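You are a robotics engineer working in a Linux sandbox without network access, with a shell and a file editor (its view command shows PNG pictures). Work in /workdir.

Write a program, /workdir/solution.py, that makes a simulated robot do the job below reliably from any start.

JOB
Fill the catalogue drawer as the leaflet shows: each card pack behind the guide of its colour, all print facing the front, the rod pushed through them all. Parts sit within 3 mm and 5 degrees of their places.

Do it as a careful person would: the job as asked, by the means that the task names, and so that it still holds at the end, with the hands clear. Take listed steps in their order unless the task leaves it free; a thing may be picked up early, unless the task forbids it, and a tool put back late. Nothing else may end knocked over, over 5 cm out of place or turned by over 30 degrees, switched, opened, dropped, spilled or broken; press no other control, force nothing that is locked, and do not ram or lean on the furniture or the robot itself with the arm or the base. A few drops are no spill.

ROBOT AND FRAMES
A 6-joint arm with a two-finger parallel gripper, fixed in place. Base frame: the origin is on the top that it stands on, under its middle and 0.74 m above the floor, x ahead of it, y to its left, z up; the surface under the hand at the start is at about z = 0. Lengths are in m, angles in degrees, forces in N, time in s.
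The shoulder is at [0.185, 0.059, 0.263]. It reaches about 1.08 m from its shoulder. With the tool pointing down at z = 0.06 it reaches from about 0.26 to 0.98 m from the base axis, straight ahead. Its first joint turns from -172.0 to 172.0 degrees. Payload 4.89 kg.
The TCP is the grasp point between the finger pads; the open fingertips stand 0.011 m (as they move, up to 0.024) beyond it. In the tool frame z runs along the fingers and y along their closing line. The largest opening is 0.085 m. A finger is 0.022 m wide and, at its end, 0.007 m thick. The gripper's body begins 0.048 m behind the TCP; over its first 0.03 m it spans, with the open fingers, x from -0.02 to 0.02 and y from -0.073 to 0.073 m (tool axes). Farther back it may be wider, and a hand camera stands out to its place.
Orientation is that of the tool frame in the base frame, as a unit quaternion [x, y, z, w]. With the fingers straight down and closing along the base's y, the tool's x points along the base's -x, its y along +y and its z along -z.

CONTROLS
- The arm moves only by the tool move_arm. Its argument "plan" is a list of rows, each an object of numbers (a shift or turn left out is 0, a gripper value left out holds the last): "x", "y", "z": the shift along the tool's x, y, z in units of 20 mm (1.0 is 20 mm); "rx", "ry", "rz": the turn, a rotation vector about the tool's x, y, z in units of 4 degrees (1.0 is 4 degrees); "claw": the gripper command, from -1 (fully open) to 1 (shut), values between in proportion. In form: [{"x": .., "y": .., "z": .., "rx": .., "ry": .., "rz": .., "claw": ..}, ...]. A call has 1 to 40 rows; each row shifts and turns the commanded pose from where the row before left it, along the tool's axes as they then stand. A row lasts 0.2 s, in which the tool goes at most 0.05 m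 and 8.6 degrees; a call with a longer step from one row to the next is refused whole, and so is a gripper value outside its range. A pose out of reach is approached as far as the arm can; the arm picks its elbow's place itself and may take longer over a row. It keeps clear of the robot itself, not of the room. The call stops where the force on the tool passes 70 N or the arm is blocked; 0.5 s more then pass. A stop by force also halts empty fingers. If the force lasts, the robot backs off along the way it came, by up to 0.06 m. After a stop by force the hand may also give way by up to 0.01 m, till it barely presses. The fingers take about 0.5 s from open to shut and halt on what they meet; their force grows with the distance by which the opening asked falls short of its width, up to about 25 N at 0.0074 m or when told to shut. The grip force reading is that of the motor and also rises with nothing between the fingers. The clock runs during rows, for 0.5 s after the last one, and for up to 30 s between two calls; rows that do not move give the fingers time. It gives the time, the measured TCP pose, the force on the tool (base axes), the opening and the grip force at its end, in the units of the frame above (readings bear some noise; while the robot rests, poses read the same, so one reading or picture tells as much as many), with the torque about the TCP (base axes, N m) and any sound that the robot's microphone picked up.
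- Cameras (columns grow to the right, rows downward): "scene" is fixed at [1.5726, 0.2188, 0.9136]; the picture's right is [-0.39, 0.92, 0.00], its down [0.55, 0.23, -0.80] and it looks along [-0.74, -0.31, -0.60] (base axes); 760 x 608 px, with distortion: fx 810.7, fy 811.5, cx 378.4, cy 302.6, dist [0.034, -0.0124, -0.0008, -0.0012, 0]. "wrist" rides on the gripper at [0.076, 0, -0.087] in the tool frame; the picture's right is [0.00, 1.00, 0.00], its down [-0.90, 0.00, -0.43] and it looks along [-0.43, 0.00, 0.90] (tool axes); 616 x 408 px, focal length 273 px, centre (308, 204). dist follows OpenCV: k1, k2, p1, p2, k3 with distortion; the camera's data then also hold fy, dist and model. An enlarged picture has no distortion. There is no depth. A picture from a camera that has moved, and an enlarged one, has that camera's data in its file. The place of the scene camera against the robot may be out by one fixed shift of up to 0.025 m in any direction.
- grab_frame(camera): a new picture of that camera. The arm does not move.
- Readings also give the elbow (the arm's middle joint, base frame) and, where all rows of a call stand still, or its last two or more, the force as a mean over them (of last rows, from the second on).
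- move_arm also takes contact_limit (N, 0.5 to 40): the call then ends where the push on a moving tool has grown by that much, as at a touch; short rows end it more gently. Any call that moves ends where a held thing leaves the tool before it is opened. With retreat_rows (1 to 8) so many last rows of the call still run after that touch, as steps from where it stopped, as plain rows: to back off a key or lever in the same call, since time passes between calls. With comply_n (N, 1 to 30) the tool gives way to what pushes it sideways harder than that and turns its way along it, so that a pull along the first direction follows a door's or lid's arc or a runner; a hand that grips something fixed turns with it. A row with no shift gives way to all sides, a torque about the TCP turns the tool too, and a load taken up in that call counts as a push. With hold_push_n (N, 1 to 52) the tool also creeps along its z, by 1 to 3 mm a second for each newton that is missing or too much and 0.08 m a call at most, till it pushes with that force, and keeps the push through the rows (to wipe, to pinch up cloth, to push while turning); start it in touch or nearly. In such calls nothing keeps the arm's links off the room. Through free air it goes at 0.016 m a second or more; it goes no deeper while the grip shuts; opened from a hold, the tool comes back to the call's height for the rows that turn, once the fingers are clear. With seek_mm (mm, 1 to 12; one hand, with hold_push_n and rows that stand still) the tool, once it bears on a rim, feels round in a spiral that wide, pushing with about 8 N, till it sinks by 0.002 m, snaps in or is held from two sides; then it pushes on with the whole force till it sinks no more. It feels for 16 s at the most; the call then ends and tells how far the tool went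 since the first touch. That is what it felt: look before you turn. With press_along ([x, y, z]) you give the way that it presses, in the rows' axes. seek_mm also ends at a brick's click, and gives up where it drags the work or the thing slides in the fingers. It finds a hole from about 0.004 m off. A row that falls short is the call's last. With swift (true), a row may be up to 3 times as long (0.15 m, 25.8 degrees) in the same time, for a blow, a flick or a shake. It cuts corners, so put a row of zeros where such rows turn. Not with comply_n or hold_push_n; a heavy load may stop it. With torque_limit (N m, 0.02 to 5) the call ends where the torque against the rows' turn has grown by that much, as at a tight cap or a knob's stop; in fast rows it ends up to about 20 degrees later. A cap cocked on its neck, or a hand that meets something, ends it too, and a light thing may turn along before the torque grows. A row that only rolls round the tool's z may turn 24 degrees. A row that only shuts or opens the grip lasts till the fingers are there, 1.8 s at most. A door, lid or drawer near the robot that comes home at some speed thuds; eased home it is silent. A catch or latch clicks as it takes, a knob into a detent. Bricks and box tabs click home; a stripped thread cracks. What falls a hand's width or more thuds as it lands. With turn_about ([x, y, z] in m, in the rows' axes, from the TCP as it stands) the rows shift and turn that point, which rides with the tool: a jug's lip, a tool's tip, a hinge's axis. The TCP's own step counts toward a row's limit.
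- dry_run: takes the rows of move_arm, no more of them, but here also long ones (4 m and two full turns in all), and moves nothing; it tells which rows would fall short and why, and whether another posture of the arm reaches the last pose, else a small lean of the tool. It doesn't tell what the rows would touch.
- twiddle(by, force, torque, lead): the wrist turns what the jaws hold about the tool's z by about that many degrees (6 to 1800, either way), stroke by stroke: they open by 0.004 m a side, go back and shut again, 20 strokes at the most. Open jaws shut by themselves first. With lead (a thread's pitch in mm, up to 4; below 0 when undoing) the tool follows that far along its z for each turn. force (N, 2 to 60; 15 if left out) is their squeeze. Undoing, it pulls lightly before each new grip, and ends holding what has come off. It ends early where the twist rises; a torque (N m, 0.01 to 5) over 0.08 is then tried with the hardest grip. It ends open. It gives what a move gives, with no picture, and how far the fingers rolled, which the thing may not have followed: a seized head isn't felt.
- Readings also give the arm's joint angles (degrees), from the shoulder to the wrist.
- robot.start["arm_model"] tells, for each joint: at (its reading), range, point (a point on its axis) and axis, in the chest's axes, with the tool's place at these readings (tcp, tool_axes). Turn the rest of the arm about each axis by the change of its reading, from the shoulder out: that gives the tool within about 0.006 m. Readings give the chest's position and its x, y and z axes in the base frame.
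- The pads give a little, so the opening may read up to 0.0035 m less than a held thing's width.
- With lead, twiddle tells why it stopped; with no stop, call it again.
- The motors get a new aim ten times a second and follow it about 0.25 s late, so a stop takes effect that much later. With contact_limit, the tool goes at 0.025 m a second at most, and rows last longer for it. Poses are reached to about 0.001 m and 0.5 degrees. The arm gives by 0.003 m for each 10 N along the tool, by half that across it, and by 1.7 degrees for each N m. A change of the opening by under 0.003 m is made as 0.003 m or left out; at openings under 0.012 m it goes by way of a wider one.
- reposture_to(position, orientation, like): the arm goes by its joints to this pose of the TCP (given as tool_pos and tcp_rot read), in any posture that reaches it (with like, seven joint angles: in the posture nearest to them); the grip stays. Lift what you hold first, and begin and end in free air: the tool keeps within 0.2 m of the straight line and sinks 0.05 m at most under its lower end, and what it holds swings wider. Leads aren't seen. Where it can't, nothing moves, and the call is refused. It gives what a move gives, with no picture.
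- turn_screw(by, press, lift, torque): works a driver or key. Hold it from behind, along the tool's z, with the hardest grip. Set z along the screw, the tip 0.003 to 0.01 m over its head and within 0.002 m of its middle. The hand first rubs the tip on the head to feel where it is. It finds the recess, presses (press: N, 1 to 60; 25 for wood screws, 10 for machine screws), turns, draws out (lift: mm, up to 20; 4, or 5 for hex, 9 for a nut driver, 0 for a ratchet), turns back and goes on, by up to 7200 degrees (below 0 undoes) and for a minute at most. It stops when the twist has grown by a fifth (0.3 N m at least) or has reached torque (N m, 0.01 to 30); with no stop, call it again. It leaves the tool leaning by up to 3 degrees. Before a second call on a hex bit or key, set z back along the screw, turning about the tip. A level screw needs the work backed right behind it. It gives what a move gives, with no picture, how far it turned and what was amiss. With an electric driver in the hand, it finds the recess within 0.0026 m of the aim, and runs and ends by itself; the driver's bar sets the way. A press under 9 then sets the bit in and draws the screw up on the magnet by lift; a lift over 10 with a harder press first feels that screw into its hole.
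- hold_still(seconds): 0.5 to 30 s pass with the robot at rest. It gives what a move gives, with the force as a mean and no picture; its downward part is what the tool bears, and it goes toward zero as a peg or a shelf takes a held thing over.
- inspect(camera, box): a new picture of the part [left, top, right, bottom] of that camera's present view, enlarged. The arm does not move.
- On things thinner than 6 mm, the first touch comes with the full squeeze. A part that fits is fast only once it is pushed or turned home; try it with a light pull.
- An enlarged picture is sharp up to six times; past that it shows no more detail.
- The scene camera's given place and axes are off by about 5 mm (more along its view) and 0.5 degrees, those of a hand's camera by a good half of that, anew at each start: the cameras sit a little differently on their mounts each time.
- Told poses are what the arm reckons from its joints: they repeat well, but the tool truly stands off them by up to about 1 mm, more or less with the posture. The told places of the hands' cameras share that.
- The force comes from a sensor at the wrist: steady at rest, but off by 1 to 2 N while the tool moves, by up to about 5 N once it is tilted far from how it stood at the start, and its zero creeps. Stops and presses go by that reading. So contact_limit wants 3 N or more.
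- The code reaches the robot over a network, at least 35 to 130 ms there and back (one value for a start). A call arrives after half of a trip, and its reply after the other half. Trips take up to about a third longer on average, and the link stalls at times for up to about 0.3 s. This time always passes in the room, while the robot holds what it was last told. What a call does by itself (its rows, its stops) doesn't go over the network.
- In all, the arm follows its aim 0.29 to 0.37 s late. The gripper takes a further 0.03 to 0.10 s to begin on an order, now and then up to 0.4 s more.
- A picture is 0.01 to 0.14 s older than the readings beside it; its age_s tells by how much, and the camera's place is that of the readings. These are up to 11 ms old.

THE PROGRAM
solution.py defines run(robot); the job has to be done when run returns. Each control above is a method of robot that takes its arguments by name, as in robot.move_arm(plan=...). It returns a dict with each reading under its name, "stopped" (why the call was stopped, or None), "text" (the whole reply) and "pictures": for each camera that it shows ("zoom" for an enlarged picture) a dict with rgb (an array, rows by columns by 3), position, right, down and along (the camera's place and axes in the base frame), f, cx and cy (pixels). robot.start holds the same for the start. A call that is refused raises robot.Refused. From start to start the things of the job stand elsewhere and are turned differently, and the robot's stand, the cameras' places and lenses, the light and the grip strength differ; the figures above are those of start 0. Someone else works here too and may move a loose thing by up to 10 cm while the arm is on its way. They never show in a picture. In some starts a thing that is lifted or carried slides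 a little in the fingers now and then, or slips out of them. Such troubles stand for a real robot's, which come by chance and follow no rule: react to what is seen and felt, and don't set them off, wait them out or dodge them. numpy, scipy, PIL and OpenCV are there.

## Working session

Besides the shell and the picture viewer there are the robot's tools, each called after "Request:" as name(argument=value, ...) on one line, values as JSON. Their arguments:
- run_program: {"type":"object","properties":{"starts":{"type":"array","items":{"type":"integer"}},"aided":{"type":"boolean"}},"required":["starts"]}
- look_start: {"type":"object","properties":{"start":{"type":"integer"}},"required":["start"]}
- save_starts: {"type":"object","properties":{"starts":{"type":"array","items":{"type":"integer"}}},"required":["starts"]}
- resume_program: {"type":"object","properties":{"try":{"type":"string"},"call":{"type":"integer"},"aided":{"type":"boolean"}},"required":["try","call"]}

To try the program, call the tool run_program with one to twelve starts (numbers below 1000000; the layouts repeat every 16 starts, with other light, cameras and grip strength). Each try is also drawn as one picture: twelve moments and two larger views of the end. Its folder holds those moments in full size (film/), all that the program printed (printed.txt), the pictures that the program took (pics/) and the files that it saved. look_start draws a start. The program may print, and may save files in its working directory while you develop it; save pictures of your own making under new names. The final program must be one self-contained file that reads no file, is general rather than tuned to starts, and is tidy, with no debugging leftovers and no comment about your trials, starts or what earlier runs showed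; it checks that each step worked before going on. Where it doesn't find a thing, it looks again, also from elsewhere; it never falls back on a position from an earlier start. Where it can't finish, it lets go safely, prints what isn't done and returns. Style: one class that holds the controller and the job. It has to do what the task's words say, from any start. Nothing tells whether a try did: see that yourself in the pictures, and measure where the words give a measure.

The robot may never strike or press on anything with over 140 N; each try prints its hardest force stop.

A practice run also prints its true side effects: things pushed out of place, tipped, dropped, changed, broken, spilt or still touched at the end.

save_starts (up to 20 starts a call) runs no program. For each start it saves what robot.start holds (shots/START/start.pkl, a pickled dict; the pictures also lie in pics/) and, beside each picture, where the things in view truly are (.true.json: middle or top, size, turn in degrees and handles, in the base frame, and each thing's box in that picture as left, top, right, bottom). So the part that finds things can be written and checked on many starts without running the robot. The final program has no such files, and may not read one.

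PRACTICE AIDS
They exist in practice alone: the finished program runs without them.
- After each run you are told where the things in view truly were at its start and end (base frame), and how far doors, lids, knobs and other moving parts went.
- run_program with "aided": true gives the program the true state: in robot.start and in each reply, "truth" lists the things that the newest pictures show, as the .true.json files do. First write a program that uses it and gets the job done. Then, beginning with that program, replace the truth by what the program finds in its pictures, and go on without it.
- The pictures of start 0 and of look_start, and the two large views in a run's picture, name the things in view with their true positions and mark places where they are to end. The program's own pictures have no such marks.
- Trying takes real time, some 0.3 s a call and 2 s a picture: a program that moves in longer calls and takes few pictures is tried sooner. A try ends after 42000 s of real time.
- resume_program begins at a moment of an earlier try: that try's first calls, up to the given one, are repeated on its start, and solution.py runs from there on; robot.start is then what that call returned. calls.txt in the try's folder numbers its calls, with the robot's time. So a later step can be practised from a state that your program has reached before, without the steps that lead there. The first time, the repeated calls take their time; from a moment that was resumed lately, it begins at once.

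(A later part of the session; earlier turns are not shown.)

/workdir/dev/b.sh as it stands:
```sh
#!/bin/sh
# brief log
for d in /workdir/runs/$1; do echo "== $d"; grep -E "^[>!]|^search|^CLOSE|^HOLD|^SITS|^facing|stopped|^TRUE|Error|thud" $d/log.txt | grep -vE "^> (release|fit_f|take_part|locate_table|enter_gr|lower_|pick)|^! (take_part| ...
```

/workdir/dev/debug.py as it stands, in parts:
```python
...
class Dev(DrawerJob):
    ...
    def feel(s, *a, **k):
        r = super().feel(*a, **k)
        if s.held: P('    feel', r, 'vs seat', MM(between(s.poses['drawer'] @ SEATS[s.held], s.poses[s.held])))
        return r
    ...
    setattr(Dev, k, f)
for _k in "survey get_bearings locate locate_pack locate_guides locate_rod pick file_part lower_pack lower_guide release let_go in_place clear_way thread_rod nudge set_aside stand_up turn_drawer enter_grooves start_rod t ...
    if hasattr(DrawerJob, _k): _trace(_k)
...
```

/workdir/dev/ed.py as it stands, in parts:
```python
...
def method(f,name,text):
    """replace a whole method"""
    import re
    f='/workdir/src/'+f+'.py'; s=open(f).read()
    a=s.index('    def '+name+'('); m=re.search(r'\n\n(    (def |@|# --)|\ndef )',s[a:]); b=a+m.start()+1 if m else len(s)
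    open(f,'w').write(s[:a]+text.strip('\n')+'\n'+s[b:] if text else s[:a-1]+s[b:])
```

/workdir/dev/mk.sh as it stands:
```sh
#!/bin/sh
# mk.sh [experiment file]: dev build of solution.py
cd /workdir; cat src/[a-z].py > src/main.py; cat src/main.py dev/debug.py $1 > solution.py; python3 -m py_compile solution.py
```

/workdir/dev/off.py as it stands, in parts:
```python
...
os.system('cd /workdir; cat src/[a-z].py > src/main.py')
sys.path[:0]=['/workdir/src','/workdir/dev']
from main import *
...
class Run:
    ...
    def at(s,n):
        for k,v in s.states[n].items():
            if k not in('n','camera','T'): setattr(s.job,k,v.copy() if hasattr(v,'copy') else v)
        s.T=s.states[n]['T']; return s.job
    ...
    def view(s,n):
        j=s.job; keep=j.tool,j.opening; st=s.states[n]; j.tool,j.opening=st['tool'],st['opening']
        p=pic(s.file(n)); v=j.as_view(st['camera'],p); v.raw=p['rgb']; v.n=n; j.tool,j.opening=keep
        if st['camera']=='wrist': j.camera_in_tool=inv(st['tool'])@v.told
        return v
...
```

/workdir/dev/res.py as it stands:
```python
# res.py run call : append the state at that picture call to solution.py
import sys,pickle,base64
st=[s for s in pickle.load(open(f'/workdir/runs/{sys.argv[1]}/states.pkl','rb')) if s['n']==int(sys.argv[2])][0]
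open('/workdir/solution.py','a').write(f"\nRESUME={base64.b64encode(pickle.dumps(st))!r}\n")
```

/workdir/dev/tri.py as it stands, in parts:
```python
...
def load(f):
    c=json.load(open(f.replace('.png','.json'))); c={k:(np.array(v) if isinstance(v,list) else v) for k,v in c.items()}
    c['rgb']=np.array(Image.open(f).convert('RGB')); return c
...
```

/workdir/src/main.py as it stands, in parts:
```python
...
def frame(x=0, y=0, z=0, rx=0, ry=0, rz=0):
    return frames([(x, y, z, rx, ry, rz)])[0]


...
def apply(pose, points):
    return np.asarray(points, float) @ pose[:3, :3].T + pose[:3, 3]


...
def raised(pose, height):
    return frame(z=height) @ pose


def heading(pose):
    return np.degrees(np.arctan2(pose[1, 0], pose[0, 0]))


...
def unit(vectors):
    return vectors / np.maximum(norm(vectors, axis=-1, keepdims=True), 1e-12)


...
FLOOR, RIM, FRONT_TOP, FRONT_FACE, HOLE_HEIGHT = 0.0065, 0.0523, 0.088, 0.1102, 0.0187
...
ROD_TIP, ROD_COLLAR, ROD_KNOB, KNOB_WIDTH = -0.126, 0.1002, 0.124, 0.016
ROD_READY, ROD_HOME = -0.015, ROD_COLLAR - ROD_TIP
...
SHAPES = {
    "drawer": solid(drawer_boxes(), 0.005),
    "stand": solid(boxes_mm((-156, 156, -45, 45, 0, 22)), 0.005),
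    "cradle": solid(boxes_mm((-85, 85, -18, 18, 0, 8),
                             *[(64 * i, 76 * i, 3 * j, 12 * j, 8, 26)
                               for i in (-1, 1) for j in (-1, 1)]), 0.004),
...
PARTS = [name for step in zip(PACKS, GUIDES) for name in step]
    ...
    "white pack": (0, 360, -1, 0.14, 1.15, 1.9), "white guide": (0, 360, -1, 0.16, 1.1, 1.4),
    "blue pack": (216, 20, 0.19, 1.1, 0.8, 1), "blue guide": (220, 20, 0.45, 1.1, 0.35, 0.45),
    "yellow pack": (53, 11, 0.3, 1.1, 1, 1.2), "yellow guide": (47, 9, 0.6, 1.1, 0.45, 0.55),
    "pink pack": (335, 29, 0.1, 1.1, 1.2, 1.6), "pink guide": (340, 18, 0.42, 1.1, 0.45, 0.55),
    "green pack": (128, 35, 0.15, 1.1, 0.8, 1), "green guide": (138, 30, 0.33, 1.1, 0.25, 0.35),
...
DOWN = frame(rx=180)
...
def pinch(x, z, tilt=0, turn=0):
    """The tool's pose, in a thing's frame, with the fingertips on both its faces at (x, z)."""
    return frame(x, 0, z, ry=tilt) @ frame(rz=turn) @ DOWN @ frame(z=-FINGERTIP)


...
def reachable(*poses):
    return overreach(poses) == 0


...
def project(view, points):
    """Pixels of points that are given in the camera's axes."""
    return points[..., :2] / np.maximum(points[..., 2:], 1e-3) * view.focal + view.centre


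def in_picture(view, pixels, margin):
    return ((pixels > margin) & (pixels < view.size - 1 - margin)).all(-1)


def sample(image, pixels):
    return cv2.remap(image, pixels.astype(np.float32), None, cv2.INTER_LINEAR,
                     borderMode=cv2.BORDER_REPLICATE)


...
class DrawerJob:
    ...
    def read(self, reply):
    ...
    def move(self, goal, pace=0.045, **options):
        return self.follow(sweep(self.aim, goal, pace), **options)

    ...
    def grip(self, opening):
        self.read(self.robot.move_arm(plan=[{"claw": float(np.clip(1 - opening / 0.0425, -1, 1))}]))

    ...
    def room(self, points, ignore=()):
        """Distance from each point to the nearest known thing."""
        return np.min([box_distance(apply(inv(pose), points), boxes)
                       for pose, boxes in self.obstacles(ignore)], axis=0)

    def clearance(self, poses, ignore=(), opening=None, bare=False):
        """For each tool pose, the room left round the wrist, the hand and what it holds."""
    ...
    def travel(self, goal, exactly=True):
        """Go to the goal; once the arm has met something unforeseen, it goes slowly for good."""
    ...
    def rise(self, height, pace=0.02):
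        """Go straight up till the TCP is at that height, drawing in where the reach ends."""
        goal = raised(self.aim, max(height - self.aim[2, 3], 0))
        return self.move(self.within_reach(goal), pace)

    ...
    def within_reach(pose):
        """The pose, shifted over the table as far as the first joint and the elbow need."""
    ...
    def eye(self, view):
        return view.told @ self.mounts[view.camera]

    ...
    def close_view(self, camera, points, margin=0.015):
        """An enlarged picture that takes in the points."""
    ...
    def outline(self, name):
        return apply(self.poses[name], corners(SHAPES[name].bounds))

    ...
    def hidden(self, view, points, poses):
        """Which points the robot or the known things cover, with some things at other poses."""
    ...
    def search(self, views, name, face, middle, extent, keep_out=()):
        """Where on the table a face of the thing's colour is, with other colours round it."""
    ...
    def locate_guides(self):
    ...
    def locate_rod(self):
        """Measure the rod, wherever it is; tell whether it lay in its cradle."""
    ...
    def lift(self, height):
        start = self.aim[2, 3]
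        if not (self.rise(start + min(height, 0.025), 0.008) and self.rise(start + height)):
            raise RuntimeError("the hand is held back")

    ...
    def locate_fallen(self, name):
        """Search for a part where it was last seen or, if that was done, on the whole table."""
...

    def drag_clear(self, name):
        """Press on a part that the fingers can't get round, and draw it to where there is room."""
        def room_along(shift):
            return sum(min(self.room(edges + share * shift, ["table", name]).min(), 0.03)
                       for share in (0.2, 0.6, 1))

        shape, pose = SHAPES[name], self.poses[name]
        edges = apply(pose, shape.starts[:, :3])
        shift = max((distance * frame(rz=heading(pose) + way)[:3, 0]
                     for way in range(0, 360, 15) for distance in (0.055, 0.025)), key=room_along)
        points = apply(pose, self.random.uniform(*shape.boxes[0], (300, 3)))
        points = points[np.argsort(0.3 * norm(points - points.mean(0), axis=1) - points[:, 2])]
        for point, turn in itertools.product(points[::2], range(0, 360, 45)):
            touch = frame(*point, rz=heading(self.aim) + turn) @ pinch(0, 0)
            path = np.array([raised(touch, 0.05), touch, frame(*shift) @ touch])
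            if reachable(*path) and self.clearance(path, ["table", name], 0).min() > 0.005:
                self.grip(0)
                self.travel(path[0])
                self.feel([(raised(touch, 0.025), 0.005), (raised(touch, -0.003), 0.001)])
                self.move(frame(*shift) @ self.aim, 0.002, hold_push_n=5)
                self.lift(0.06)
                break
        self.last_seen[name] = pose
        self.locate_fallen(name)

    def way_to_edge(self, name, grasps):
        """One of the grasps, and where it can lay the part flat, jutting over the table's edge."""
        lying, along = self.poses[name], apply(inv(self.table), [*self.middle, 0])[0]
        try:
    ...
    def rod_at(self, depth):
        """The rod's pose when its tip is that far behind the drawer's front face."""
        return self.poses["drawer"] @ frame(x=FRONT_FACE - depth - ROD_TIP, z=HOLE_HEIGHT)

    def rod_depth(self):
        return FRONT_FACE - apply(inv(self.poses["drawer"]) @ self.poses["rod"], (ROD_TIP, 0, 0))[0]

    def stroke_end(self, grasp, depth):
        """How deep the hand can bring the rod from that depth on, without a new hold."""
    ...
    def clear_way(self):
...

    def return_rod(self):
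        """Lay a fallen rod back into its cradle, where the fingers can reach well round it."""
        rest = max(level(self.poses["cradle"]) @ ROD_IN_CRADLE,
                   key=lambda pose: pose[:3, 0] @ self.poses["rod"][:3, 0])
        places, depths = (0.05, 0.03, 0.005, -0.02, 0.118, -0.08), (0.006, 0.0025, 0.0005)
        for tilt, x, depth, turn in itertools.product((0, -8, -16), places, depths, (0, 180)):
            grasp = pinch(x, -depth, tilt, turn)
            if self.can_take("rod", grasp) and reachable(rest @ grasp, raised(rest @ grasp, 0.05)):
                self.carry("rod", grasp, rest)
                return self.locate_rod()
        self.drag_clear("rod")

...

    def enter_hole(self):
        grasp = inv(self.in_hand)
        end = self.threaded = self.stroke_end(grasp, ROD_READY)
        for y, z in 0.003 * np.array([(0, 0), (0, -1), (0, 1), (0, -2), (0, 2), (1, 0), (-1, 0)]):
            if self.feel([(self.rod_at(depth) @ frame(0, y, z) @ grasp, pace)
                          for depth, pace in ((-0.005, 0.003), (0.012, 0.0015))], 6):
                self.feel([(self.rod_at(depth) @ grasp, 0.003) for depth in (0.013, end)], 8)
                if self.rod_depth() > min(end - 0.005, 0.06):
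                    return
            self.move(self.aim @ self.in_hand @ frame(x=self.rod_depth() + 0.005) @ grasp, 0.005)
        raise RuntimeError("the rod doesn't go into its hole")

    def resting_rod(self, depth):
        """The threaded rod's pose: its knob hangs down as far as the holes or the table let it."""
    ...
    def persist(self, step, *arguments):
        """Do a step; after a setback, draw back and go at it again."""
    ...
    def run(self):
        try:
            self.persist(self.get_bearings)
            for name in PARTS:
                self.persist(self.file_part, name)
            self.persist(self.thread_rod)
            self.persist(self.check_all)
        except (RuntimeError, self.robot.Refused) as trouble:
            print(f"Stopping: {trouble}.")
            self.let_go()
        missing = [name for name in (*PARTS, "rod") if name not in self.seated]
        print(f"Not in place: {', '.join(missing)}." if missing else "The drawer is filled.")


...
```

```bash
cd /workdir && python3 - <<'E'
import sys; sys.path.insert(0,'dev'); from ed import *
method('d','drag_clear','''
    def drag_clear(self, name):
        """Press on a part that can't be gripped, and draw it to where there is room and reach."""
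        def merit(shift):
            above = frame(*edges.mean(0) + shift) @ DOWN
            return sum(min(self.room(edges + share * shift, ["table", name]).min(), 0.03)
                       for share in (0.2, 0.6, 1)) - norm(self.within_reach(above) - above)

        shape, pose = SHAPES[name], self.poses[name]
        edges = apply(pose, shape.starts[:, :3])
        shift = max((distance * frame(rz=heading(pose) + way)[:3, 0]
                     for way in range(0, 360, 15) for distance in (0.055, 0.025)), key=merit)
        points = apply(pose, self.random.uniform(*shape.boxes[0], (150, 3)))
        points = points[np.argsort(0.3 * norm(points - points.mean(0), axis=1) - points[:, 2])]
        for point, tilt, turn in itertools.product(points, (0, -18, 18, -35, 35), range(0, 360, 45)):
            touch = frame(*point, rz=heading(self.aim) + turn) @ pinch(0, 0, tilt)
            path = np.array([raised(touch, 0.05), touch, frame(*shift) @ touch])
            if reachable(*path) and self.clearance(path, ["table", name], 0).min() > 0.005:
                self.grip(0)
                self.travel(path[0])
                self.feel([(raised(touch, 0.025), 0.005), (raised(touch, -0.003), 0.001)])
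                self.move(frame(*shift) @ self.aim, 0.002, hold_push_n=5,
                          press_along=(-touch[2, :3]).tolist())
                self.lift(0.06)
                break
        self.last_seen[name] = pose
        self.locate_fallen(name)
''')
method('e','enter_hole','''
    def enter_hole(self):
        """Push the rod in, after a shake that lets the hole's rim set it level in the fingers."""
        grasp = inv(self.in_hand)
        end = self.threaded = self.stroke_end(grasp, ROD_READY)
        if self.feel([(self.rod_at(-0.005) @ grasp, 0.003), (self.rod_at(0.014) @ grasp, 0.0015)], 6):
            self.feel([(raised(self.rod_at(0.014), z) @ grasp, 0.001) for z in (0.003, -0.0025)], 10)
            self.feel([(raised(self.rod_at(depth), -0.0005) @ grasp, 0.003)
                       for depth in (0.015, end)], 8)
        if self.rod_depth() < min(end - 0.005, 0.06):
            self.move(self.aim @ self.in_hand @ frame(x=self.rod_depth() + 0.005) @ grasp, 0.005)
            raise RuntimeError("the rod doesn't go into its hole")
''')
sub('e',('''    def return_rod(self):''','''    def plan_ahead(self):
        """Make room for the rod while the drawer is empty, as packs creep when it is pushed."""
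        try:
            self.locate_guides()
            self.locate_rod()
            self.clear_way()
        except RuntimeError as trouble:
            print(f"Left for later: {trouble}.")
            self.rise(0.23)

    def return_rod(self):'''),
('''            self.persist(self.get_bearings)
''','''            self.persist(self.get_bearings)
            self.plan_ahead()
'''))
E
cat > dev/x14.py <<'E'
def experiment(job):
    job.last_seen['green guide'] = job.poses.get('green guide', frame(0.04, -0.3))
    job.persist(job.file_part, 'green guide')
E
sed -i 's/for _k in "survey/for _k in "plan_ahead survey/' dev/debug.py
dev/mk.sh dev/x14.py; python3 dev/res.py 055_start174 314
```

```text
(no output)
```

Request:
resume_program(try="055_start174", call=314, aided=true)

```text
start 174: the program ran to its end; ended at 1008 s after 226 calls; force stops 0; side effects: none; picture: runs/057_start174/film.png
truly, at the start (base frame, m): catalogue drawer middle [0.426, -0.344, 0.044], turned 172.0 degrees; green card pack middle [0.676, -0.341, 0.038], turned 175.0 degrees; green guide board middle [0.032, -0.348, 0.053], turned 171.0 degrees; pink card pack middle [0.849, -0.2, 0.038], turned 146.0 degrees; pink guide board middle [0.194, -0.343, 0.053], turned 171.0 degrees; yellow card pack middle [0.691, -0.44, 0.038], turned -176.0 degrees; yellow guide board middle [0.185, -0.403, 0.053], turned 171.0 degrees; blue card pack middle [0.877, -0.459, 0.038], turned -150.0 degrees; blue guide board middle [0.036, -0.318, 0.053], turned 171.0 degrees; white card pack middle [0.693, -0.22, 0.038], turned -173.0 degrees; white guide board middle [0.027, -0.377, 0.053], turned 171.0 degrees; orange card pack middle [0.822, -0.357, 0.038], turned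 -163.0 degrees; orange guide board middle [0.19, -0.373, 0.053], turned 171.0 degrees; brass drawer rod middle [0.325, -0.155, 0.022], turned -163.0 degrees; rod cradle middle [0.305, -0.161, 0.013], turned -163.0 degrees
truly, at the end (base frame, m): catalogue drawer middle [0.426, -0.344, 0.044], turned 172.0 degrees; green card pack middle [0.355, -0.333, 0.044], turned -98.0 degrees; green guide board middle [0.338, -0.333, 0.054], turned -97.0 degrees; pink card pack middle [0.387, -0.338, 0.044], turned -98.0 degrees; pink guide board middle [0.37, -0.337, 0.054], turned -98.0 degrees; yellow card pack middle [0.42, -0.343, 0.044], turned -98.0 degrees; yellow guide board middle [0.403, -0.342, 0.054], turned -98.0 degrees; blue card pack middle [0.453, -0.349, 0.044], turned -98.0 degrees; blue guide board middle [0.436, -0.345, 0.054], turned -98.0 degrees; white card pack middle [0.485, -0.352, 0.044], turned -98.0 degrees; white guide board middle [0.47, -0.349, 0.054], turned -98.0 degrees; orange card pack middle [0.518, -0.356, 0.044], turned -98.0 degrees; orange guide board middle [0.501, -0.355, 0.054], turned -98.0 degrees; brass drawer rod middle [0.325, -0.155, 0.022], turned -163.0 degrees; rod cradle middle [0.305, -0.161, 0.013], turned -163.0 degrees; slotted stand middle [0.111, -0.36, 0.011], turned 171.0 degrees
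Trying again: there is no way to grip the green guide.
```

```bash
cd /workdir && dev/b.sh '057_*' 60
```

```text
== /workdir/runs/057_start174
> file_part ['green guide'] (after call 0)
> locate_guides [] (after call 0)
> locate_fallen ['green guide'] (after call 4)
search_fallen green guide n 5 ERR [-0.9 -0.7  2.2] yaw 1.1 tilt 113 cpu 0.5
search_fallen green guide n 5 ERR [2.2 2.4 1.6] yaw 1.4 tilt 113 cpu 0.7
> drag_clear ['green guide'] (after call 19)
> locate_fallen ['green guide'] (after call 25)
search_fallen green guide n 5 ERR [2.2 1.2 2. ] yaw -1.1 tilt 113 cpu 0.5
search_fallen green guide n 5 ERR [1.6 4.  5.1] yaw 2.6 tilt 113 cpu 0.6
> drag_clear ['green guide'] (after call 40)
> locate_fallen ['green guide'] (after call 46)
search_fallen green guide n 5 ERR [2.3 2.4 0.3] yaw -0.1 tilt 111 cpu 0.4
search_fallen green guide n 5 ERR [-1.1  0.1 -1.3] yaw 0.1 tilt 111 cpu 0.7
> drag_clear ['green guide'] (after call 61)
> locate_fallen ['green guide'] (after call 67)
search_fallen green guide n 5 ERR [0.6 1.6 0.9] yaw 3.2 tilt 111 cpu 0.6
search_fallen green guide n 5 ERR [2.5 1.7 1.2] yaw -0.3 tilt 111 cpu 0.7
> drag_clear ['green guide'] (after call 82)
> locate_fallen ['green guide'] (after call 88)
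search_fallen green guide n 5 ERR [0.5 5.2 4.4] yaw 8.4 tilt 110 cpu 0.5
search_fallen green guide n 5 ERR [2.3 1.5 3. ] yaw 0.9 tilt 110 cpu 0.7
> drag_clear ['green guide'] (after call 103)
> locate_fallen ['green guide'] (after call 109)
search_fallen green guide n 5 ERR [ -3.7 -21.6  -2.1] yaw 179.7 tilt 90 cpu 0.5
search_fallen green guide n 5 ERR [ -5.5 -19.3   1.5] yaw 179.8 tilt 90 cpu 0.8
> file_part ['green guide'] (after call 125)
> locate_guide ['green guide'] (after call 125)
> drag_clear ['green guide'] (after call 125)
> locate_fallen ['green guide'] (after call 131)
search_fallen green guide n 5 ERR [ 1.3  1.6 -0.6] yaw 2.9 tilt 90 cpu 0.6
search_fallen green guide n 5 ERR [ 2.2 -1.1  0.7] yaw 3.5 tilt 90 cpu 0.8
> drag_clear ['green guide'] (after call 146)
> locate_fallen ['green guide'] (after call 152)
search_fallen green guide n 5 ERR [ 3.3  0.4 -1.7] yaw -1.0 tilt 90 cpu 0.6
search_fallen green guide n 5 ERR [ 1.5 -2.2 -0.3] yaw -4.2 tilt 90 cpu 1.0
> lay_at_edge ['green guide'] (after call 167)
CLOSE green guide [ 3.22 -9.35 38.  ] along [ 0.34 -0.94 -0.  ] dir 1.0
CLOSE green guide [-42.5   0.   86. ] along [ 0.17 -0.   -0.98] dir 1.0
SITS green guide True [ 0.33 -0.01  0.94 -0.09  0.14  0.2 ]
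```

```bash
cd /workdir && grep -A6 "> drag_clear" runs/057_start174/log.txt | grep -E "contact_limit|hold_push" | sed -E "s/, 'press_along': \[([-0-9.e]{1,5})[^,]*, ([-0-9.e]{1,5})[^,]*, ([-0-9.e]{1,5})[^]]*\]/ \1 \2 \3/" | cut -c1-140; python3 - <<'E'
import pickle
S=pickle.load(open('/workdir/runs/057_start174/states.pkl','rb')); p=None
for s in S:
    t=s['T']['green guide']
    if t!=p: print(s['n'],t['centre'],t['yaw'],t['tilt'])
    p=t
    if s['n']>170: break
E
```

```text
  #22 t=564 move 35 {'contact_limit': 4} p=[  34.7 -333.2   55.9] w=0.0 F=[-1.1, 1.1, 0.1] M=[-0.15, -0.17, 0.07]   
  #23 t=570 move 29 {'hold_push_n': 5 -0.30 -1.16 0.951} p=[  84.6 -313.7   51.2] w=0.0 F=[-2.1, 0.1, 2.8] M=[-0.18, -0.08, 0.05]   
  #43 t=613 move 35 {'contact_limit': 4} p=[  60.1 -347.3   57.5] w=0.0 F=[-0.6, 1.0, 0.3] M=[-0.13, -0.09, 0.02]   
  #44 t=619 move 29 {'hold_push_n': 5 -0.30 -1.16 0.951} p=[ 110.2 -326.5   50.1] w=0.0 F=[-1.2, 0.6, 3.5] M=[-0.15, -0.07, 0.0]   
  #64 t=667 move 36 {'contact_limit': 4} p=[  43.5 -327.9   55.8] w=0.0 F=[0.1, 0.5, 0.0] M=[-0.08, -0.01, 0.05]   
  #65 t=674 move 29 {'hold_push_n': 5 -0.30 -1.16 0.951} p=[  98.3 -318.6   51. ] w=0.0 F=[-3.2, 2.3, 5.6] M=[-0.11, -0.08, 0.05]   
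  #85 t=719 move 34 {'contact_limit': 4} p=[  41.6 -333.7   52.8] w=0.0 F=[-1.1, 0.8, 0.3] M=[-0.11, -0.17, 0.05]   
  #86 t=726 move 29 {'hold_push_n': 5 -0.30 -1.16 0.951} p=[  95.2 -324.9   51. ] w=0.0 F=[-3.0, 0.8, 4.1] M=[-0.21, -0.12, 0.05]   
  #106 t=768 move 35 {'contact_limit': 4} p=[  48.9 -322.3   48.3] w=0.0 F=[-0.2, 1.3, 0.2] M=[-0.16, -0.04, 0.04]   
  #107 t=775 move 29 {'hold_push_n': 5 -0.30 -1.16 0.951} p=[ 103.5 -313.5   48.3] w=0.0 F=[-4.0, 1.1, 3.3] M=[-0.24, 0.01, 0.01]   
  #128 t=820 move 34 {'contact_limit': 4} p=[  95.3 -241.9   29. ] w=0.0 F=[0.7, 1.1, 0.0] M=[-0.11, 0.08, 0.06] stopped in row 23: the forc
  #129 t=826 move 29 {'hold_push_n': 5 -0.57 -1.00 0.819} p=[ 143.  -269.9   28.9] w=0.0 F=[-1.3, 2.5, 3.5] M=[-0.18, 0.01, -0.02]   
  #149 t=868 move 34 {'contact_limit': 4} p=[ 133.3 -257.8   29.2] w=0.0 F=[-0.2, 0.0, 0.3] M=[-0.03, -0.01, 0.0] stopped in row 27: the for
  #150 t=874 move 29 {'hold_push_n': 5 -0.30 -1.16 0.951} p=[ 186.4 -273.1   29. ] w=0.0 F=[-1.1, 1.1, 3.6] M=[-0.15, -0.02, -0.02]   
2 [0.045, -0.296, 0.02] 172.0 113
28 [0.046, -0.296, 0.02] 172.0 113
49 [0.046, -0.294, 0.02] 173.0 111
91 [0.047, -0.29, 0.018] 172.0 110
112 [0.095, -0.221, 0.002] 165.0 90
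134 [0.135, -0.244, 0.002] 165.0 90
155 [0.164, -0.252, 0.002] 165.0 90
```

```bash
cd /workdir && python3 - <<'E'
import pickle,glob,re,numpy as np
for f in sorted(glob.glob('runs/*/log.txt')):
    L=open(f).read().split('\n')
    if not any('hold_push' in l for l in L): continue
    try: S=pickle.load(open(f.replace('log.txt','states.pkl'),'rb'))
    except: continue
    name=None
    for l in L:
        m=re.match(r"> drag_clear \['(.*)'\]",l)
        if m: name=m[1]
        if 'hold_push' in l and name:
            n=int(re.search(r'#(\d+)',l)[1])
            a=[s for s in S if s['n']<n][-1]['T'][name]; b=[s for s in S if n<s['n']<n+18][-1]['T'][name]
            print(f[5:17],name,a['centre'],a['tilt'],'moved',round(np.linalg.norm(np.subtract(a['centre'],b['centre']))*1e3),re.search(r'move (\d+)',l)[1],re.search(r'F=\[[^]]*\]',l)[0])
E
```

```text
031_start74/ white guide [0.173, -0.517, 0.002] 90 moved 51 29 F=[-1.1, 2.6, 5.7]
033_start74/ white guide [0.173, -0.517, 0.002] 90 moved 45 29 F=[-0.2, -0.2, 3.1]
033_start74/ white guide [0.172, -0.508, 0.002] 90 moved 50 29 F=[-1.5, 1.6, 3.7]
035_start74/ white guide [0.173, -0.517, 0.002] 90 moved 49 29 F=[-0.4, 2.5, 4.7]
036_start74/ green guide [0.076, -0.426, 0.065] 29 moved 11 29 F=[0.2, 0.1, 1.5]
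036_start74/ green guide [0.08, -0.434, 0.059] 42 moved 7 29 F=[0.2, 0.4, 0.9]
043_start85/ rod [0.399, -0.212, 0.005] 15 moved 19 14 F=[-3.1, -1.0, 4.9]
043_start85/ rod [0.413, -0.199, 0.005] 79 moved 24 14 F=[-2.6, -0.2, 6.2]
043_start85/ rod [0.436, -0.193, 0.005] 79 moved 24 14 F=[1.4, -0.8, 6.2]
043_start85/ rod [0.413, -0.198, 0.005] 79 moved 24 14 F=[-3.6, -0.7, 6.4]
043_start85/ rod [0.437, -0.198, 0.005] 79 moved 24 14 F=[-3.8, -1.9, 5.2]
045_start85/ rod [0.399, -0.212, 0.005] 15 moved 21 14 F=[1.9, -1.3, 6.2]
046_start82/ rod [0.356, -0.097, 0.005] 161 moved 54 29 F=[1.7, 1.9, 4.0]
046_start82/ rod [0.307, -0.12, 0.005] 169 moved 54 29 F=[2.0, 1.7, 3.4]
057_start174 green guide [0.045, -0.296, 0.02] 113 moved 1 29 F=[-2.1, 0.1, 2.8]
057_start174 green guide [0.046, -0.296, 0.02] 113 moved 2 29 F=[-1.2, 0.6, 3.5]
057_start174 green guide [0.046, -0.294, 0.02] 111 moved 0 29 F=[-3.2, 2.3, 5.6]
057_start174 green guide [0.046, -0.294, 0.02] 111 moved 5 29 F=[-3.0, 0.8, 4.1]
057_start174 green guide [0.047, -0.29, 0.018] 110 moved 86 29 F=[-4.0, 1.1, 3.3]
057_start174 green guide [0.095, -0.221, 0.002] 90 moved 46 29 F=[-1.3, 2.5, 3.5]
057_start174 green guide [0.135, -0.244, 0.002] 90 moved 30 29 F=[-1.1, 1.1, 3.6]
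```

```bash
cd /workdir && python3 - <<'E'
import sys; sys.path.insert(0,'dev'); from ed import *
sub('d',('''        points = points[np.argsort(0.3 * norm(points - points.mean(0), axis=1) - points[:, 2])]
        for point, tilt, turn in itertools.product(points, (0, -18, 18, -35, 35), range(0, 360, 45)):
''','''        costs = norm(points - points.mean(0), axis=1) - self.random.uniform(1, 3.5) * points[:, 2]
        for point, tilt, turn in itertools.product(points[costs.argsort()], (0, -18, 18, -35, 35),
                                                   range(0, 360, 45)):
'''))
E
dev/mk.sh dev/x14.py; python3 dev/res.py 055_start174 314
```

```text
(no output)
```

Request:
resume_program(try="055_start174", call=314, aided=true)

```text
start 174: the program ran to its end; ended at 1171 s after 293 calls; force stops 1, the hardest at 70 N; side effects: none; picture: runs/058_start174/film.png
truly, at the start (base frame, m): catalogue drawer middle [0.426, -0.344, 0.044], turned 172.0 degrees; green card pack middle [0.676, -0.341, 0.038], turned 175.0 degrees; green guide board middle [0.032, -0.348, 0.053], turned 171.0 degrees; pink card pack middle [0.849, -0.2, 0.038], turned 146.0 degrees; pink guide board middle [0.194, -0.343, 0.053], turned 171.0 degrees; yellow card pack middle [0.691, -0.44, 0.038], turned -176.0 degrees; yellow guide board middle [0.185, -0.403, 0.053], turned 171.0 degrees; blue card pack middle [0.877, -0.459, 0.038], turned -150.0 degrees; blue guide board middle [0.036, -0.318, 0.053], turned 171.0 degrees; white card pack middle [0.693, -0.22, 0.038], turned -173.0 degrees; white guide board middle [0.027, -0.377, 0.053], turned 171.0 degrees; orange card pack middle [0.822, -0.357, 0.038], turned -163.0 degrees; orange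 guide board middle [0.19, -0.373, 0.053], turned 171.0 degrees; brass drawer rod middle [0.325, -0.155, 0.022], turned -163.0 degrees; rod cradle middle [0.305, -0.161, 0.013], turned -163.0 degrees
truly, at the end (base frame, m): catalogue drawer middle [0.426, -0.344, 0.044], turned 172.0 degrees; green card pack middle [0.355, -0.333, 0.044], turned -98.0 degrees; green guide board middle [0.338, -0.332, 0.054], turned -98.0 degrees; pink card pack middle [0.387, -0.338, 0.044], turned -98.0 degrees; pink guide board middle [0.37, -0.337, 0.054], turned -98.0 degrees; yellow card pack middle [0.42, -0.343, 0.044], turned -98.0 degrees; yellow guide board middle [0.403, -0.342, 0.054], turned -98.0 degrees; blue card pack middle [0.453, -0.349, 0.044], turned -98.0 degrees; blue guide board middle [0.436, -0.345, 0.054], turned -98.0 degrees; white card pack middle [0.485, -0.352, 0.044], turned -98.0 degrees; white guide board middle [0.47, -0.349, 0.054], turned -98.0 degrees; orange card pack middle [0.518, -0.356, 0.044], turned -98.0 degrees; orange guide board middle [0.501, -0.355, 0.054], turned -98.0 degrees; brass drawer rod middle [0.325, -0.155, 0.022], turned -163.0 degrees; rod cradle middle [0.305, -0.161, 0.013], turned -163.0 degrees; slotted stand middle [0.111, -0.36, 0.011], turned 171.0 degrees
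Trying again: there is no way to grip the green guide.
Trying again: there is no way to grip the green guide.
Trying again: the green guide isn't to be seen.
```

```bash
cd /workdir && grep -c "> drag_clear" runs/058_*/log.txt; python3 - <<'E'
import pickle
S=pickle.load(open('/workdir/runs/058_start174/states.pkl','rb')); p=None
for s in S:
    t=s['T']['green guide']
    if t!=p: print(s['n'],t['centre'],t['yaw'],t['tilt'])
    p=t
E
cat > dev/x15.py <<'E'
def rodz(job, tag):
    job.close_view('wrist', job.outline('rod')); t = job.robot.T['rod']
    print(tag, 'true c/k', t['centre'][2] * 1e3, np.mean(t['foot_top_z']) * 1e3, 'belief', (apply(job.poses['rod'], [(0, 0, 0), (.118, 0, 0)])[:, 2] * 1e3).round(1), job.force)
def experiment(job):
    true_in_hand = job.in_hand
    g = inv(job.in_hand); P0 = frame(x=g[0, 3])
    for err in (1.0, -1.0, 1.6, -1.6):
        job.in_hand = true_in_hand @ P0 @ frame(ry=err) @ inv(P0)
        grasp = inv(job.in_hand)
        job.move(job.rod_at(ROD_READY) @ grasp, 0.003)
        rodz(job, f'{err} ready')
        ok = job.feel([(job.rod_at(-0.005) @ grasp, 0.003), (job.rod_at(0.014) @ grasp, 0.0015)], 6)
        rodz(job, f'   in {ok} {job.rod_depth()*1e3:.0f}')
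        if ok:
            job.feel([(raised(job.rod_at(0.014), z) @ grasp, 0.001) for z in (0.003, -0.0025, 0)], 10)
            rodz(job, '   shaken')
        job.move(job.rod_at(ROD_READY) @ grasp, 0.003)
E
dev/mk.sh dev/x15.py; python3 dev/res.py 055_start171 358
```

```text
9
2 [0.045, -0.296, 0.02] 172.0 113
28 [0.046, -0.296, 0.02] 172.0 113
70 [0.047, -0.296, 0.02] 172.0 112
112 [0.09, -0.222, 0.002] 165.0 90
134 [0.112, -0.229, 0.002] 165.0 90
155 [0.144, -0.247, 0.002] 166.0 90
176 [0.177, -0.255, 0.002] 166.0 90
197 [0.218, -0.257, 0.002] 166.0 90
228 [0.509, 0.088, 0.002] 180.0 90
275 [0.337, -0.331, 0.17] -98.0 3
277 [0.337, -0.331, 0.17] -98.0 3
279 [0.337, -0.331, 0.102] -98.0 2
284 [0.338, -0.332, 0.094] -98.0 0
290 [0.338, -0.332, 0.054] -98.0 0
```

Request:
resume_program(try="055_start171", call=358, aided=true)

```text
start 171: the program ran to its end; ended at 664 s after 26 calls; force stops 0; side effects: cd rod is still touched; picture: runs/059_start171/film.png
truly, at the start (base frame, m): catalogue drawer middle [0.436, -0.365, 0.044], turned -179.0 degrees; green card pack middle [0.661, -0.366, 0.038], turned 175.0 degrees; green guide board middle [0.031, -0.438, 0.053], turned -177.0 degrees; pink card pack middle [0.811, -0.204, 0.038], turned -154.0 degrees; pink guide board middle [0.189, -0.399, 0.053], turned -177.0 degrees; yellow card pack middle [0.641, -0.413, 0.038], turned -180.0 degrees; yellow guide board middle [0.193, -0.459, 0.053], turned -177.0 degrees; blue card pack middle [0.831, -0.478, 0.038], turned 165.0 degrees; blue guide board middle [0.03, -0.408, 0.053], turned -177.0 degrees; white card pack middle [0.553, -0.175, 0.038], turned 82.0 degrees; white guide board middle [0.033, -0.468, 0.053],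 turned -177.0 degrees; orange card pack middle [0.849, -0.335, 0.038], turned 32.0 degrees; orange guide board middle [0.191, -0.429, 0.053], turned -177.0 degrees; brass drawer rod middle [0.269, -0.227, 0.022], turned 173.0 degrees; leaflet middle [0.535, -0.58, 0.133], turned -178.0 degrees; slotted stand middle [0.111, -0.433, 0.011], turned -177.0 degrees
truly, at the end (base frame, m): catalogue drawer middle [0.434, -0.356, 0.044], turned 177.0 degrees; green card pack middle [0.363, -0.354, 0.044], turned -93.0 degrees; green guide board middle [0.346, -0.353, 0.054], turned -92.0 degrees; pink card pack middle [0.395, -0.356, 0.044], turned -92.0 degrees; pink guide board middle [0.378, -0.354, 0.054], turned -92.0 degrees; yellow card pack middle [0.428, -0.356, 0.044], turned -93.0 degrees; yellow guide board middle [0.411, -0.356, 0.054], turned -93.0 degrees; blue card pack middle [0.461, -0.359, 0.044], turned -92.0 degrees; blue guide board middle [0.444, -0.356, 0.054], turned -93.0 degrees; white card pack middle [0.494, -0.36, 0.044], turned -92.0 degrees; white guide board middle [0.478, -0.359, 0.054], turned -93.0 degrees; orange card pack middle [0.527, -0.36, 0.044], turned -92.0 degrees; orange guide board middle [0.51, -0.36, 0.054], turned -93.0 degrees; brass drawer rod middle [0.184, -0.344, 0.019], turned 177.0 degrees; slotted stand middle [0.111, -0.433, 0.011], turned -177.0 degrees; rod cradle middle [0.249, -0.224, 0.013], turned 173.0 degrees
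1.0 ready true c/k 18.0 17.5 belief [18.2 18.3] [-0.2  0.4  0. ]
   in True 14 true c/k 18.0 17.5 belief [17.8 17.9] [-0.7  0.6 -0.4]
   shaken true c/k 18.0 17.5 belief [17.8 17.9] [ 0.1  0.1 -0.4]
-1.0 ready true c/k 19.0 18.500000000000004 belief [18.3 18.5] [ 0.2  0.1 -0.3]
   in False -1 true c/k 20.0 19.5 belief [18.9 19.1] [-0.9  0.5 -0.4]
1.6 ready true c/k 18.0 18.000000000000004 belief [18.9 18.5] [ 0.2  0.2 -0.3]
   in True 14 true c/k 18.0 18.000000000000004 belief [18.2 17.8] [-0.5  0.2 -0.3]
   shaken true c/k 18.0 18.500000000000004 belief [18.6 18.2] [-0.3  0.6 -0.2]
-1.6 ready true c/k 19.0 19.500000000000004 belief [18.6 18.6] [ 0.1  0.  -0.6]
   in False -1 true c/k 19.0 18.500000000000004 belief [18.1 18.3] [-1.1  0.3 -0.1]
```

```bash
cd /workdir && grep -nE "stopped" runs/058_start174/log.txt | grep -v "changed by" | cut -c1-420; grep -A7 "> drag_clear" runs/058_start174/log.txt | grep -E "contact_limit|hold_push" | sed -E "s/, 'press_along': \[([-0-9.e]{1,5})[^,]*, ([-0-9.e]{1,5})[^,]*, ([-0-9.e]{1,5})[^]]*\]/ \1/" | cut -c1-140
```

```text
470:  #219 t=1036 move 1  p=[ 216.  -267.4   15. ] w=75.9 F=[0.1, -0.9, 2.5] M=[-0.29, 0.0, 0.03] stopped in row 1: the force on the tool passed its limit at 70 N (the readings are from after the stop); the commanded pose is now the measured one  
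  #22 t=563 move 34 {'contact_limit': 4} p=[  43.7 -321.4   51.1] w=0.0 F=[-0.4, 1.2, 2.2] M=[-0.04, -0.05, 0.03]   
  #23 t=570 move 29 {'hold_push_n': 5 -0.30} p=[  95.3 -299.8   48. ] w=0.0 F=[-0.6, 0.7, 2.2] M=[-0.09, -0.11, 0.03]   
  #43 t=614 move 35 {'contact_limit': 4} p=[  50.9 -333.2   53.4] w=0.0 F=[-0.1, 1.1, 0.3] M=[-0.16, -0.03, 0.05]   
  #44 t=621 move 29 {'hold_push_n': 5 -0.30} p=[ 100.4 -312.7   51.4] w=0.0 F=[-3.7, 0.3, 5.5] M=[-0.17, -0.05, -0.01]   
  #64 t=667 move 34 {'contact_limit': 4} p=[  41.9 -317.1   51.4] w=0.0 F=[-0.3, 0.7, 0.0] M=[-0.11, -0.03, 0.03] stopped in row 30: the for
  #65 t=674 move 29 {'hold_push_n': 5 -0.30} p=[  96.3 -312.4   51.2] w=0.0 F=[-3.8, 2.6, 6.4] M=[-0.23, 0.01, 0.02]   
  #85 t=726 move 35 {'contact_limit': 4} p=[  52.6 -331.7   52.6] w=0.0 F=[0.2, 1.0, -0.4] M=[-0.11, 0.03, 0.03]   
  #86 t=732 move 29 {'hold_push_n': 5 -0.30} p=[ 106.1 -324.2   51.2] w=0.0 F=[-4.6, 1.3, 6.5] M=[-0.1, 0.0, -0.02]   
  #106 t=776 move 35 {'contact_limit': 4} p=[  47.8 -335.9   56.9] w=0.0 F=[-0.8, 1.1, -0.4] M=[-0.13, -0.1, 0.06]   
  #107 t=782 move 29 {'hold_push_n': 5 -0.30} p=[ 101.3 -329.9   48.3] w=0.0 F=[-4.9, 0.9, 4.0] M=[-0.09, -0.07, 0.01]   
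  #128 t=828 move 34 {'contact_limit': 4} p=[  86.7 -257.7   29.1] w=0.0 F=[-0.8, 2.0, 0.2] M=[-0.18, -0.08, -0.01] stopped in row 24: the f
  #129 t=831 move 14 {'hold_push_n': 5 -0.57} p=[ 111.8 -264.6   28.9] w=0.0 F=[-1.3, 1.9, 3.3] M=[-0.21, -0.06, -0.01]   
  #149 t=873 move 34 {'contact_limit': 4} p=[ 109.9 -246.8   29.2] w=0.0 F=[-0.1, 0.1, 0.2] M=[-0.01, -0.01, -0.01] stopped in row 26: the f
  #150 t=879 move 29 {'hold_push_n': 5 -0.30} p=[ 156.8 -273.2   29.2] w=0.0 F=[-1.3, 2.4, 3.6] M=[-0.13, 0.06, -0.02]   
  #170 t=929 move 35 {'contact_limit': 4} p=[ 131.5 -264.3   29.3] w=0.0 F=[0.2, 0.4, -0.2] M=[-0.07, 0.04, 0.01] stopped in row 31: the for
  #171 t=936 move 29 {'hold_push_n': 5 -0.30} p=[ 184.9 -278.9   29.1] w=0.0 F=[-1.0, 1.1, 3.7] M=[-0.16, 0.01, -0.02]   
  #191 t=976 move 35 {'contact_limit': 4} p=[ 176.2 -259.5   29.1] w=0.0 F=[-0.1, 1.5, -0.2] M=[-0.24, -0.04, 0.1] stopped in row 29: the fo
  #192 t=982 move 29 {'hold_push_n': 5 -0.30} p=[ 230.6 -259.1   29. ] w=0.0 F=[-2.4, 2.4, 3.7] M=[-0.21, -0.13, 0.09]   
```

```bash
cd /workdir && cat > dev/x15.py <<'E'
def experiment(job):
    grasp = inv(job.in_hand)
    for axis, vals in ((2, (1, 2, 3, 4, 5)), (2, (-2, -3, -4, -5, -6, -7)), (1, (2, 3, 4, 5)), (1, (-2, -3, -4, -5))):
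        out = []
        for v in vals:
            o = frame(*np.eye(3)[axis] * v / 1000)
            job.move(job.rod_at(-0.005) @ o @ grasp, 0.003)
            tip = apply(inv(job.rod_at(0)) @ job.poses['rod'], (ROD_TIP, 0, 0))[1:] * 1e3
            ok = job.feel([(job.rod_at(0.003) @ o @ grasp, 0.0006)], 3)
            tip2 = apply(inv(job.rod_at(0)) @ job.poses['rod'], (ROD_TIP, 0, 0))[1:] * 1e3
            out.append(f"{'T' if ok else 'F'}{job.rod_depth()*1e3:.1f} {tip2.round(1)}")
            job.move(job.rod_at(-0.005) @ o @ grasp, 0.003)
            if not ok: break
        print(' | '.join(out))
E
dev/mk.sh dev/x15.py; python3 dev/res.py 055_start171 358
```

```text
(no output)
```

Request:
resume_program(try="055_start171", call=358, aided=true)

```text
start 171: the program ran to its end; ended at 673 s after 26 calls; force stops 0; side effects: cd rod is still touched; picture: runs/060_start171/film.png
truly, at the start (base frame, m): catalogue drawer middle [0.436, -0.365, 0.044], turned -179.0 degrees; green card pack middle [0.661, -0.366, 0.038], turned 175.0 degrees; green guide board middle [0.031, -0.438, 0.053], turned -177.0 degrees; pink card pack middle [0.811, -0.204, 0.038], turned -154.0 degrees; pink guide board middle [0.189, -0.399, 0.053], turned -177.0 degrees; yellow card pack middle [0.641, -0.413, 0.038], turned -180.0 degrees; yellow guide board middle [0.193, -0.459, 0.053], turned -177.0 degrees; blue card pack middle [0.831, -0.478, 0.038], turned 165.0 degrees; blue guide board middle [0.03, -0.408, 0.053], turned -177.0 degrees; white card pack middle [0.553, -0.175, 0.038], turned 82.0 degrees; white guide board middle [0.033, -0.468, 0.053], turned -177.0 degrees; orange card pack middle [0.849, -0.335, 0.038], turned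 32.0 degrees; orange guide board middle [0.191, -0.429, 0.053], turned -177.0 degrees; brass drawer rod middle [0.269, -0.227, 0.022], turned 173.0 degrees; leaflet middle [0.535, -0.58, 0.133], turned -178.0 degrees; slotted stand middle [0.111, -0.433, 0.011], turned -177.0 degrees
truly, at the end (base frame, m): catalogue drawer middle [0.434, -0.356, 0.044], turned 177.0 degrees; green card pack middle [0.363, -0.354, 0.044], turned -93.0 degrees; green guide board middle [0.346, -0.353, 0.054], turned -92.0 degrees; pink card pack middle [0.395, -0.356, 0.044], turned -92.0 degrees; pink guide board middle [0.378, -0.354, 0.054], turned -92.0 degrees; yellow card pack middle [0.428, -0.356, 0.044], turned -93.0 degrees; yellow guide board middle [0.411, -0.356, 0.054], turned -93.0 degrees; blue card pack middle [0.461, -0.359, 0.044], turned -92.0 degrees; blue guide board middle [0.444, -0.356, 0.054], turned -93.0 degrees; white card pack middle [0.494, -0.36, 0.044], turned -92.0 degrees; white guide board middle [0.478, -0.359, 0.054], turned -93.0 degrees; orange card pack middle [0.527, -0.36, 0.044], turned -92.0 degrees; orange guide board middle [0.51, -0.36, 0.054], turned -93.0 degrees; brass drawer rod middle [0.194, -0.341, 0.018], turned 177.0 degrees; slotted stand middle [0.111, -0.433, 0.011], turned -177.0 degrees; rod cradle middle [0.249, -0.224, 0.013], turned 173.0 degrees
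T3.8 [-0.   0.6] | F-1.4 [-0.3  2.2]
T3.3 [-0.2 -2.6] | F-1.0 [-0.1 -3.8]
T3.3 [ 1.9 -0.9] | F-1.3 [2.9 0.5]
T3.3 [-1.7  0.2] | F-1.1 [-2.9 -0.6]
```

```bash
cd /workdir && cat > /tmp/holes.py <<'E'
import sys; sys.path.insert(0,'/workdir/dev')
from off import *
r=Run('055_start171'); tiles=[]
def best(name,face,cond):
    c=[]
    for n,st in r.states.items():
        if st['camera']!='wrist' or not cond(st): continue
        later=[m for m in r.states if m>n+1][:1]
        if not later or name not in r.states[later[0]]['poses'] or r.states[later[0]]['held']: continue
        j=r.at(later[0]); v=r.view(n); P=j.poses[name]@face; e=j.eye(v)
        l=apply(inv(e),P[:3,3][None]); px=project(v,l)
        if not in_picture(v,px,15)[0] or j.hidden(v,apply(P,[(0,0,.001)]),{})[0]: continue
        cosv=unit(e[:3,3]-P[:3,3])@P[:3,2]
        c.append((cosv*v.focal/l[0,2],n,v,P,e))
    for sc,n,v,P,e in sorted(c,key=lambda q:-q[0])[:3]:
        g=np.linspace(-.012,.012,241); pts=apply(P,[(x,-y,0) for y in g for x in g])
        im=sample(v.raw,project(v,apply(inv(e),pts)).reshape(241,241,2)).copy()
        for k in range(0,241,20): im[k,:8]=255; im[:8,k]=255
        im[120,::6]=(255,0,0); im[::6,120]=(255,0,0)
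        tiles.append(im); print(name,n,round(sc/1000,2))
best('drawer',frame(FRONT_FACE,0,HOLE_HEIGHT,rz=90)@frame(rx=90),lambda s:len(s['seated'])>=12)
for nm in('pink pack','blue pack'): best(nm,frame(0,-.012,HOLE_HEIGHT-FLOOR,rx=90),lambda s:len(s['seated'])==PARTS.index(nm))
best('pink guide',frame(0,-.0015,HOLE_HEIGHT-FLOOR,rx=90),lambda s:len(s['seated'])==9)
while len(tiles)%3: tiles.append(tiles[0]*0)
Image.fromarray(np.vstack([np.hstack(tiles[i:i+3]) for i in range(0,len(tiles),3)])).save('/tmp/holes.png')
E
python3 /tmp/holes.py; sed -n 458,476p runs/058_start174/log.txt | cut -c1-200
```

```text
pink pack 231 0.64
blue pack 135 0.95
pink guide 278 0.01
pink guide 273 0.01
measure table pics [211, 213] match 0.96 moved [0.   4.85 0.   0.   0.   0.06]  cpu 0.0
measure table pics [211, 213] match 0.96 moved [  0.   -15.14   0.     0.     0.     0.06]  cpu 0.0
measure table pics [211, 213] match 0.96 moved [  0.   -35.14   0.     0.     0.     0.06]  cpu 0.0
measure table pics [211, 213] match 0.00 moved [ 0. -0.  0.  0.  0. -0.]  cpu 0.1
measure table pics [211, 213] match 0.01 moved [-0.13  2.98  0.    0.    0.   -0.45]  cpu 0.1
GRASP green guide [-42.5   0.   86. ] tilt 10.0 dir 1.0
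  #214 t=1027 move 1  p=[577.3 143.4 191.8] w=85.3 F=[0.1, 0.7, -0.3] M=[-0.1, 0.0, 0.0]   
  #215 t=1030 move 14  p=[ 215.5 -267.2   52.4] w=85.3 F=[0.1, 0.4, -0.7] M=[-0.05, 0.02, 0.0]   
CLOSE green guide [  0.   -11.51  38.  ] along [ 0. -1. -0.] dir 1.0
  #216 t=1032 move 7 {'contact_limit': 4} p=[ 216.1 -267.6   12.6] w=85.3 F=[0.3, 0.5, -0.5] M=[-0.09, 0.05, 0.01]   
  #217 t=1033 move 1  p=[ 216.1 -267.7   12.7] w=81.1 F=[0.4, 0.7, -0.5] M=[-0.1, 0.07, 0.01]   
  #218 t=1034 move 9 {'contact_limit': 3} p=[ 216.1 -267.8   12.6] w=81.1 F=[0.4, 0.6, 0.1] M=[-0.09, 0.06, 0.02] stopped in row 3: the force on the tool changed by as much as was asked; the commanded
  #219 t=1036 move 1  p=[ 216.  -267.4   15. ] w=75.9 F=[0.1, -0.9, 2.5] M=[-0.29, 0.0, 0.03] stopped in row 1: the force on the tool passed its limit at 70 N (the readings are from after the stop); t
  #220 t=1037 move 5  p=[ 215.8 -267.1   39.7] w=75.9 F=[-0.2, -0.1, -0.7] M=[0.0, -0.03, -0.01]   
  #221 t=1039 move 3  p=[ 216.1 -267.    74.3] w=75.9 F=[-0.3, 1.1, -0.8] M=[-0.16, -0.06, -0.02]   
  #222 t=1044 move 18  p=[508.7  78.6  63.7] w=75.9 F=[0.0, 0.7, -1.0] M=[-0.11, 0.0, 0.01]   
  #223 t=1048 move 20 {'contact_limit': 4} p=[508.9  77.7  15.1] w=75.9 F=[-0.8, 1.2, 0.5] M=[-0.2, -0.1, 0.01] stopped in row 18: the force on the tool changed by as much as was asked; the commanded 
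    feel False vs seat [-391.93  118.76   -2.16   72.61  -63.66  -63.34]
> release [0.009] (after call 223)
```

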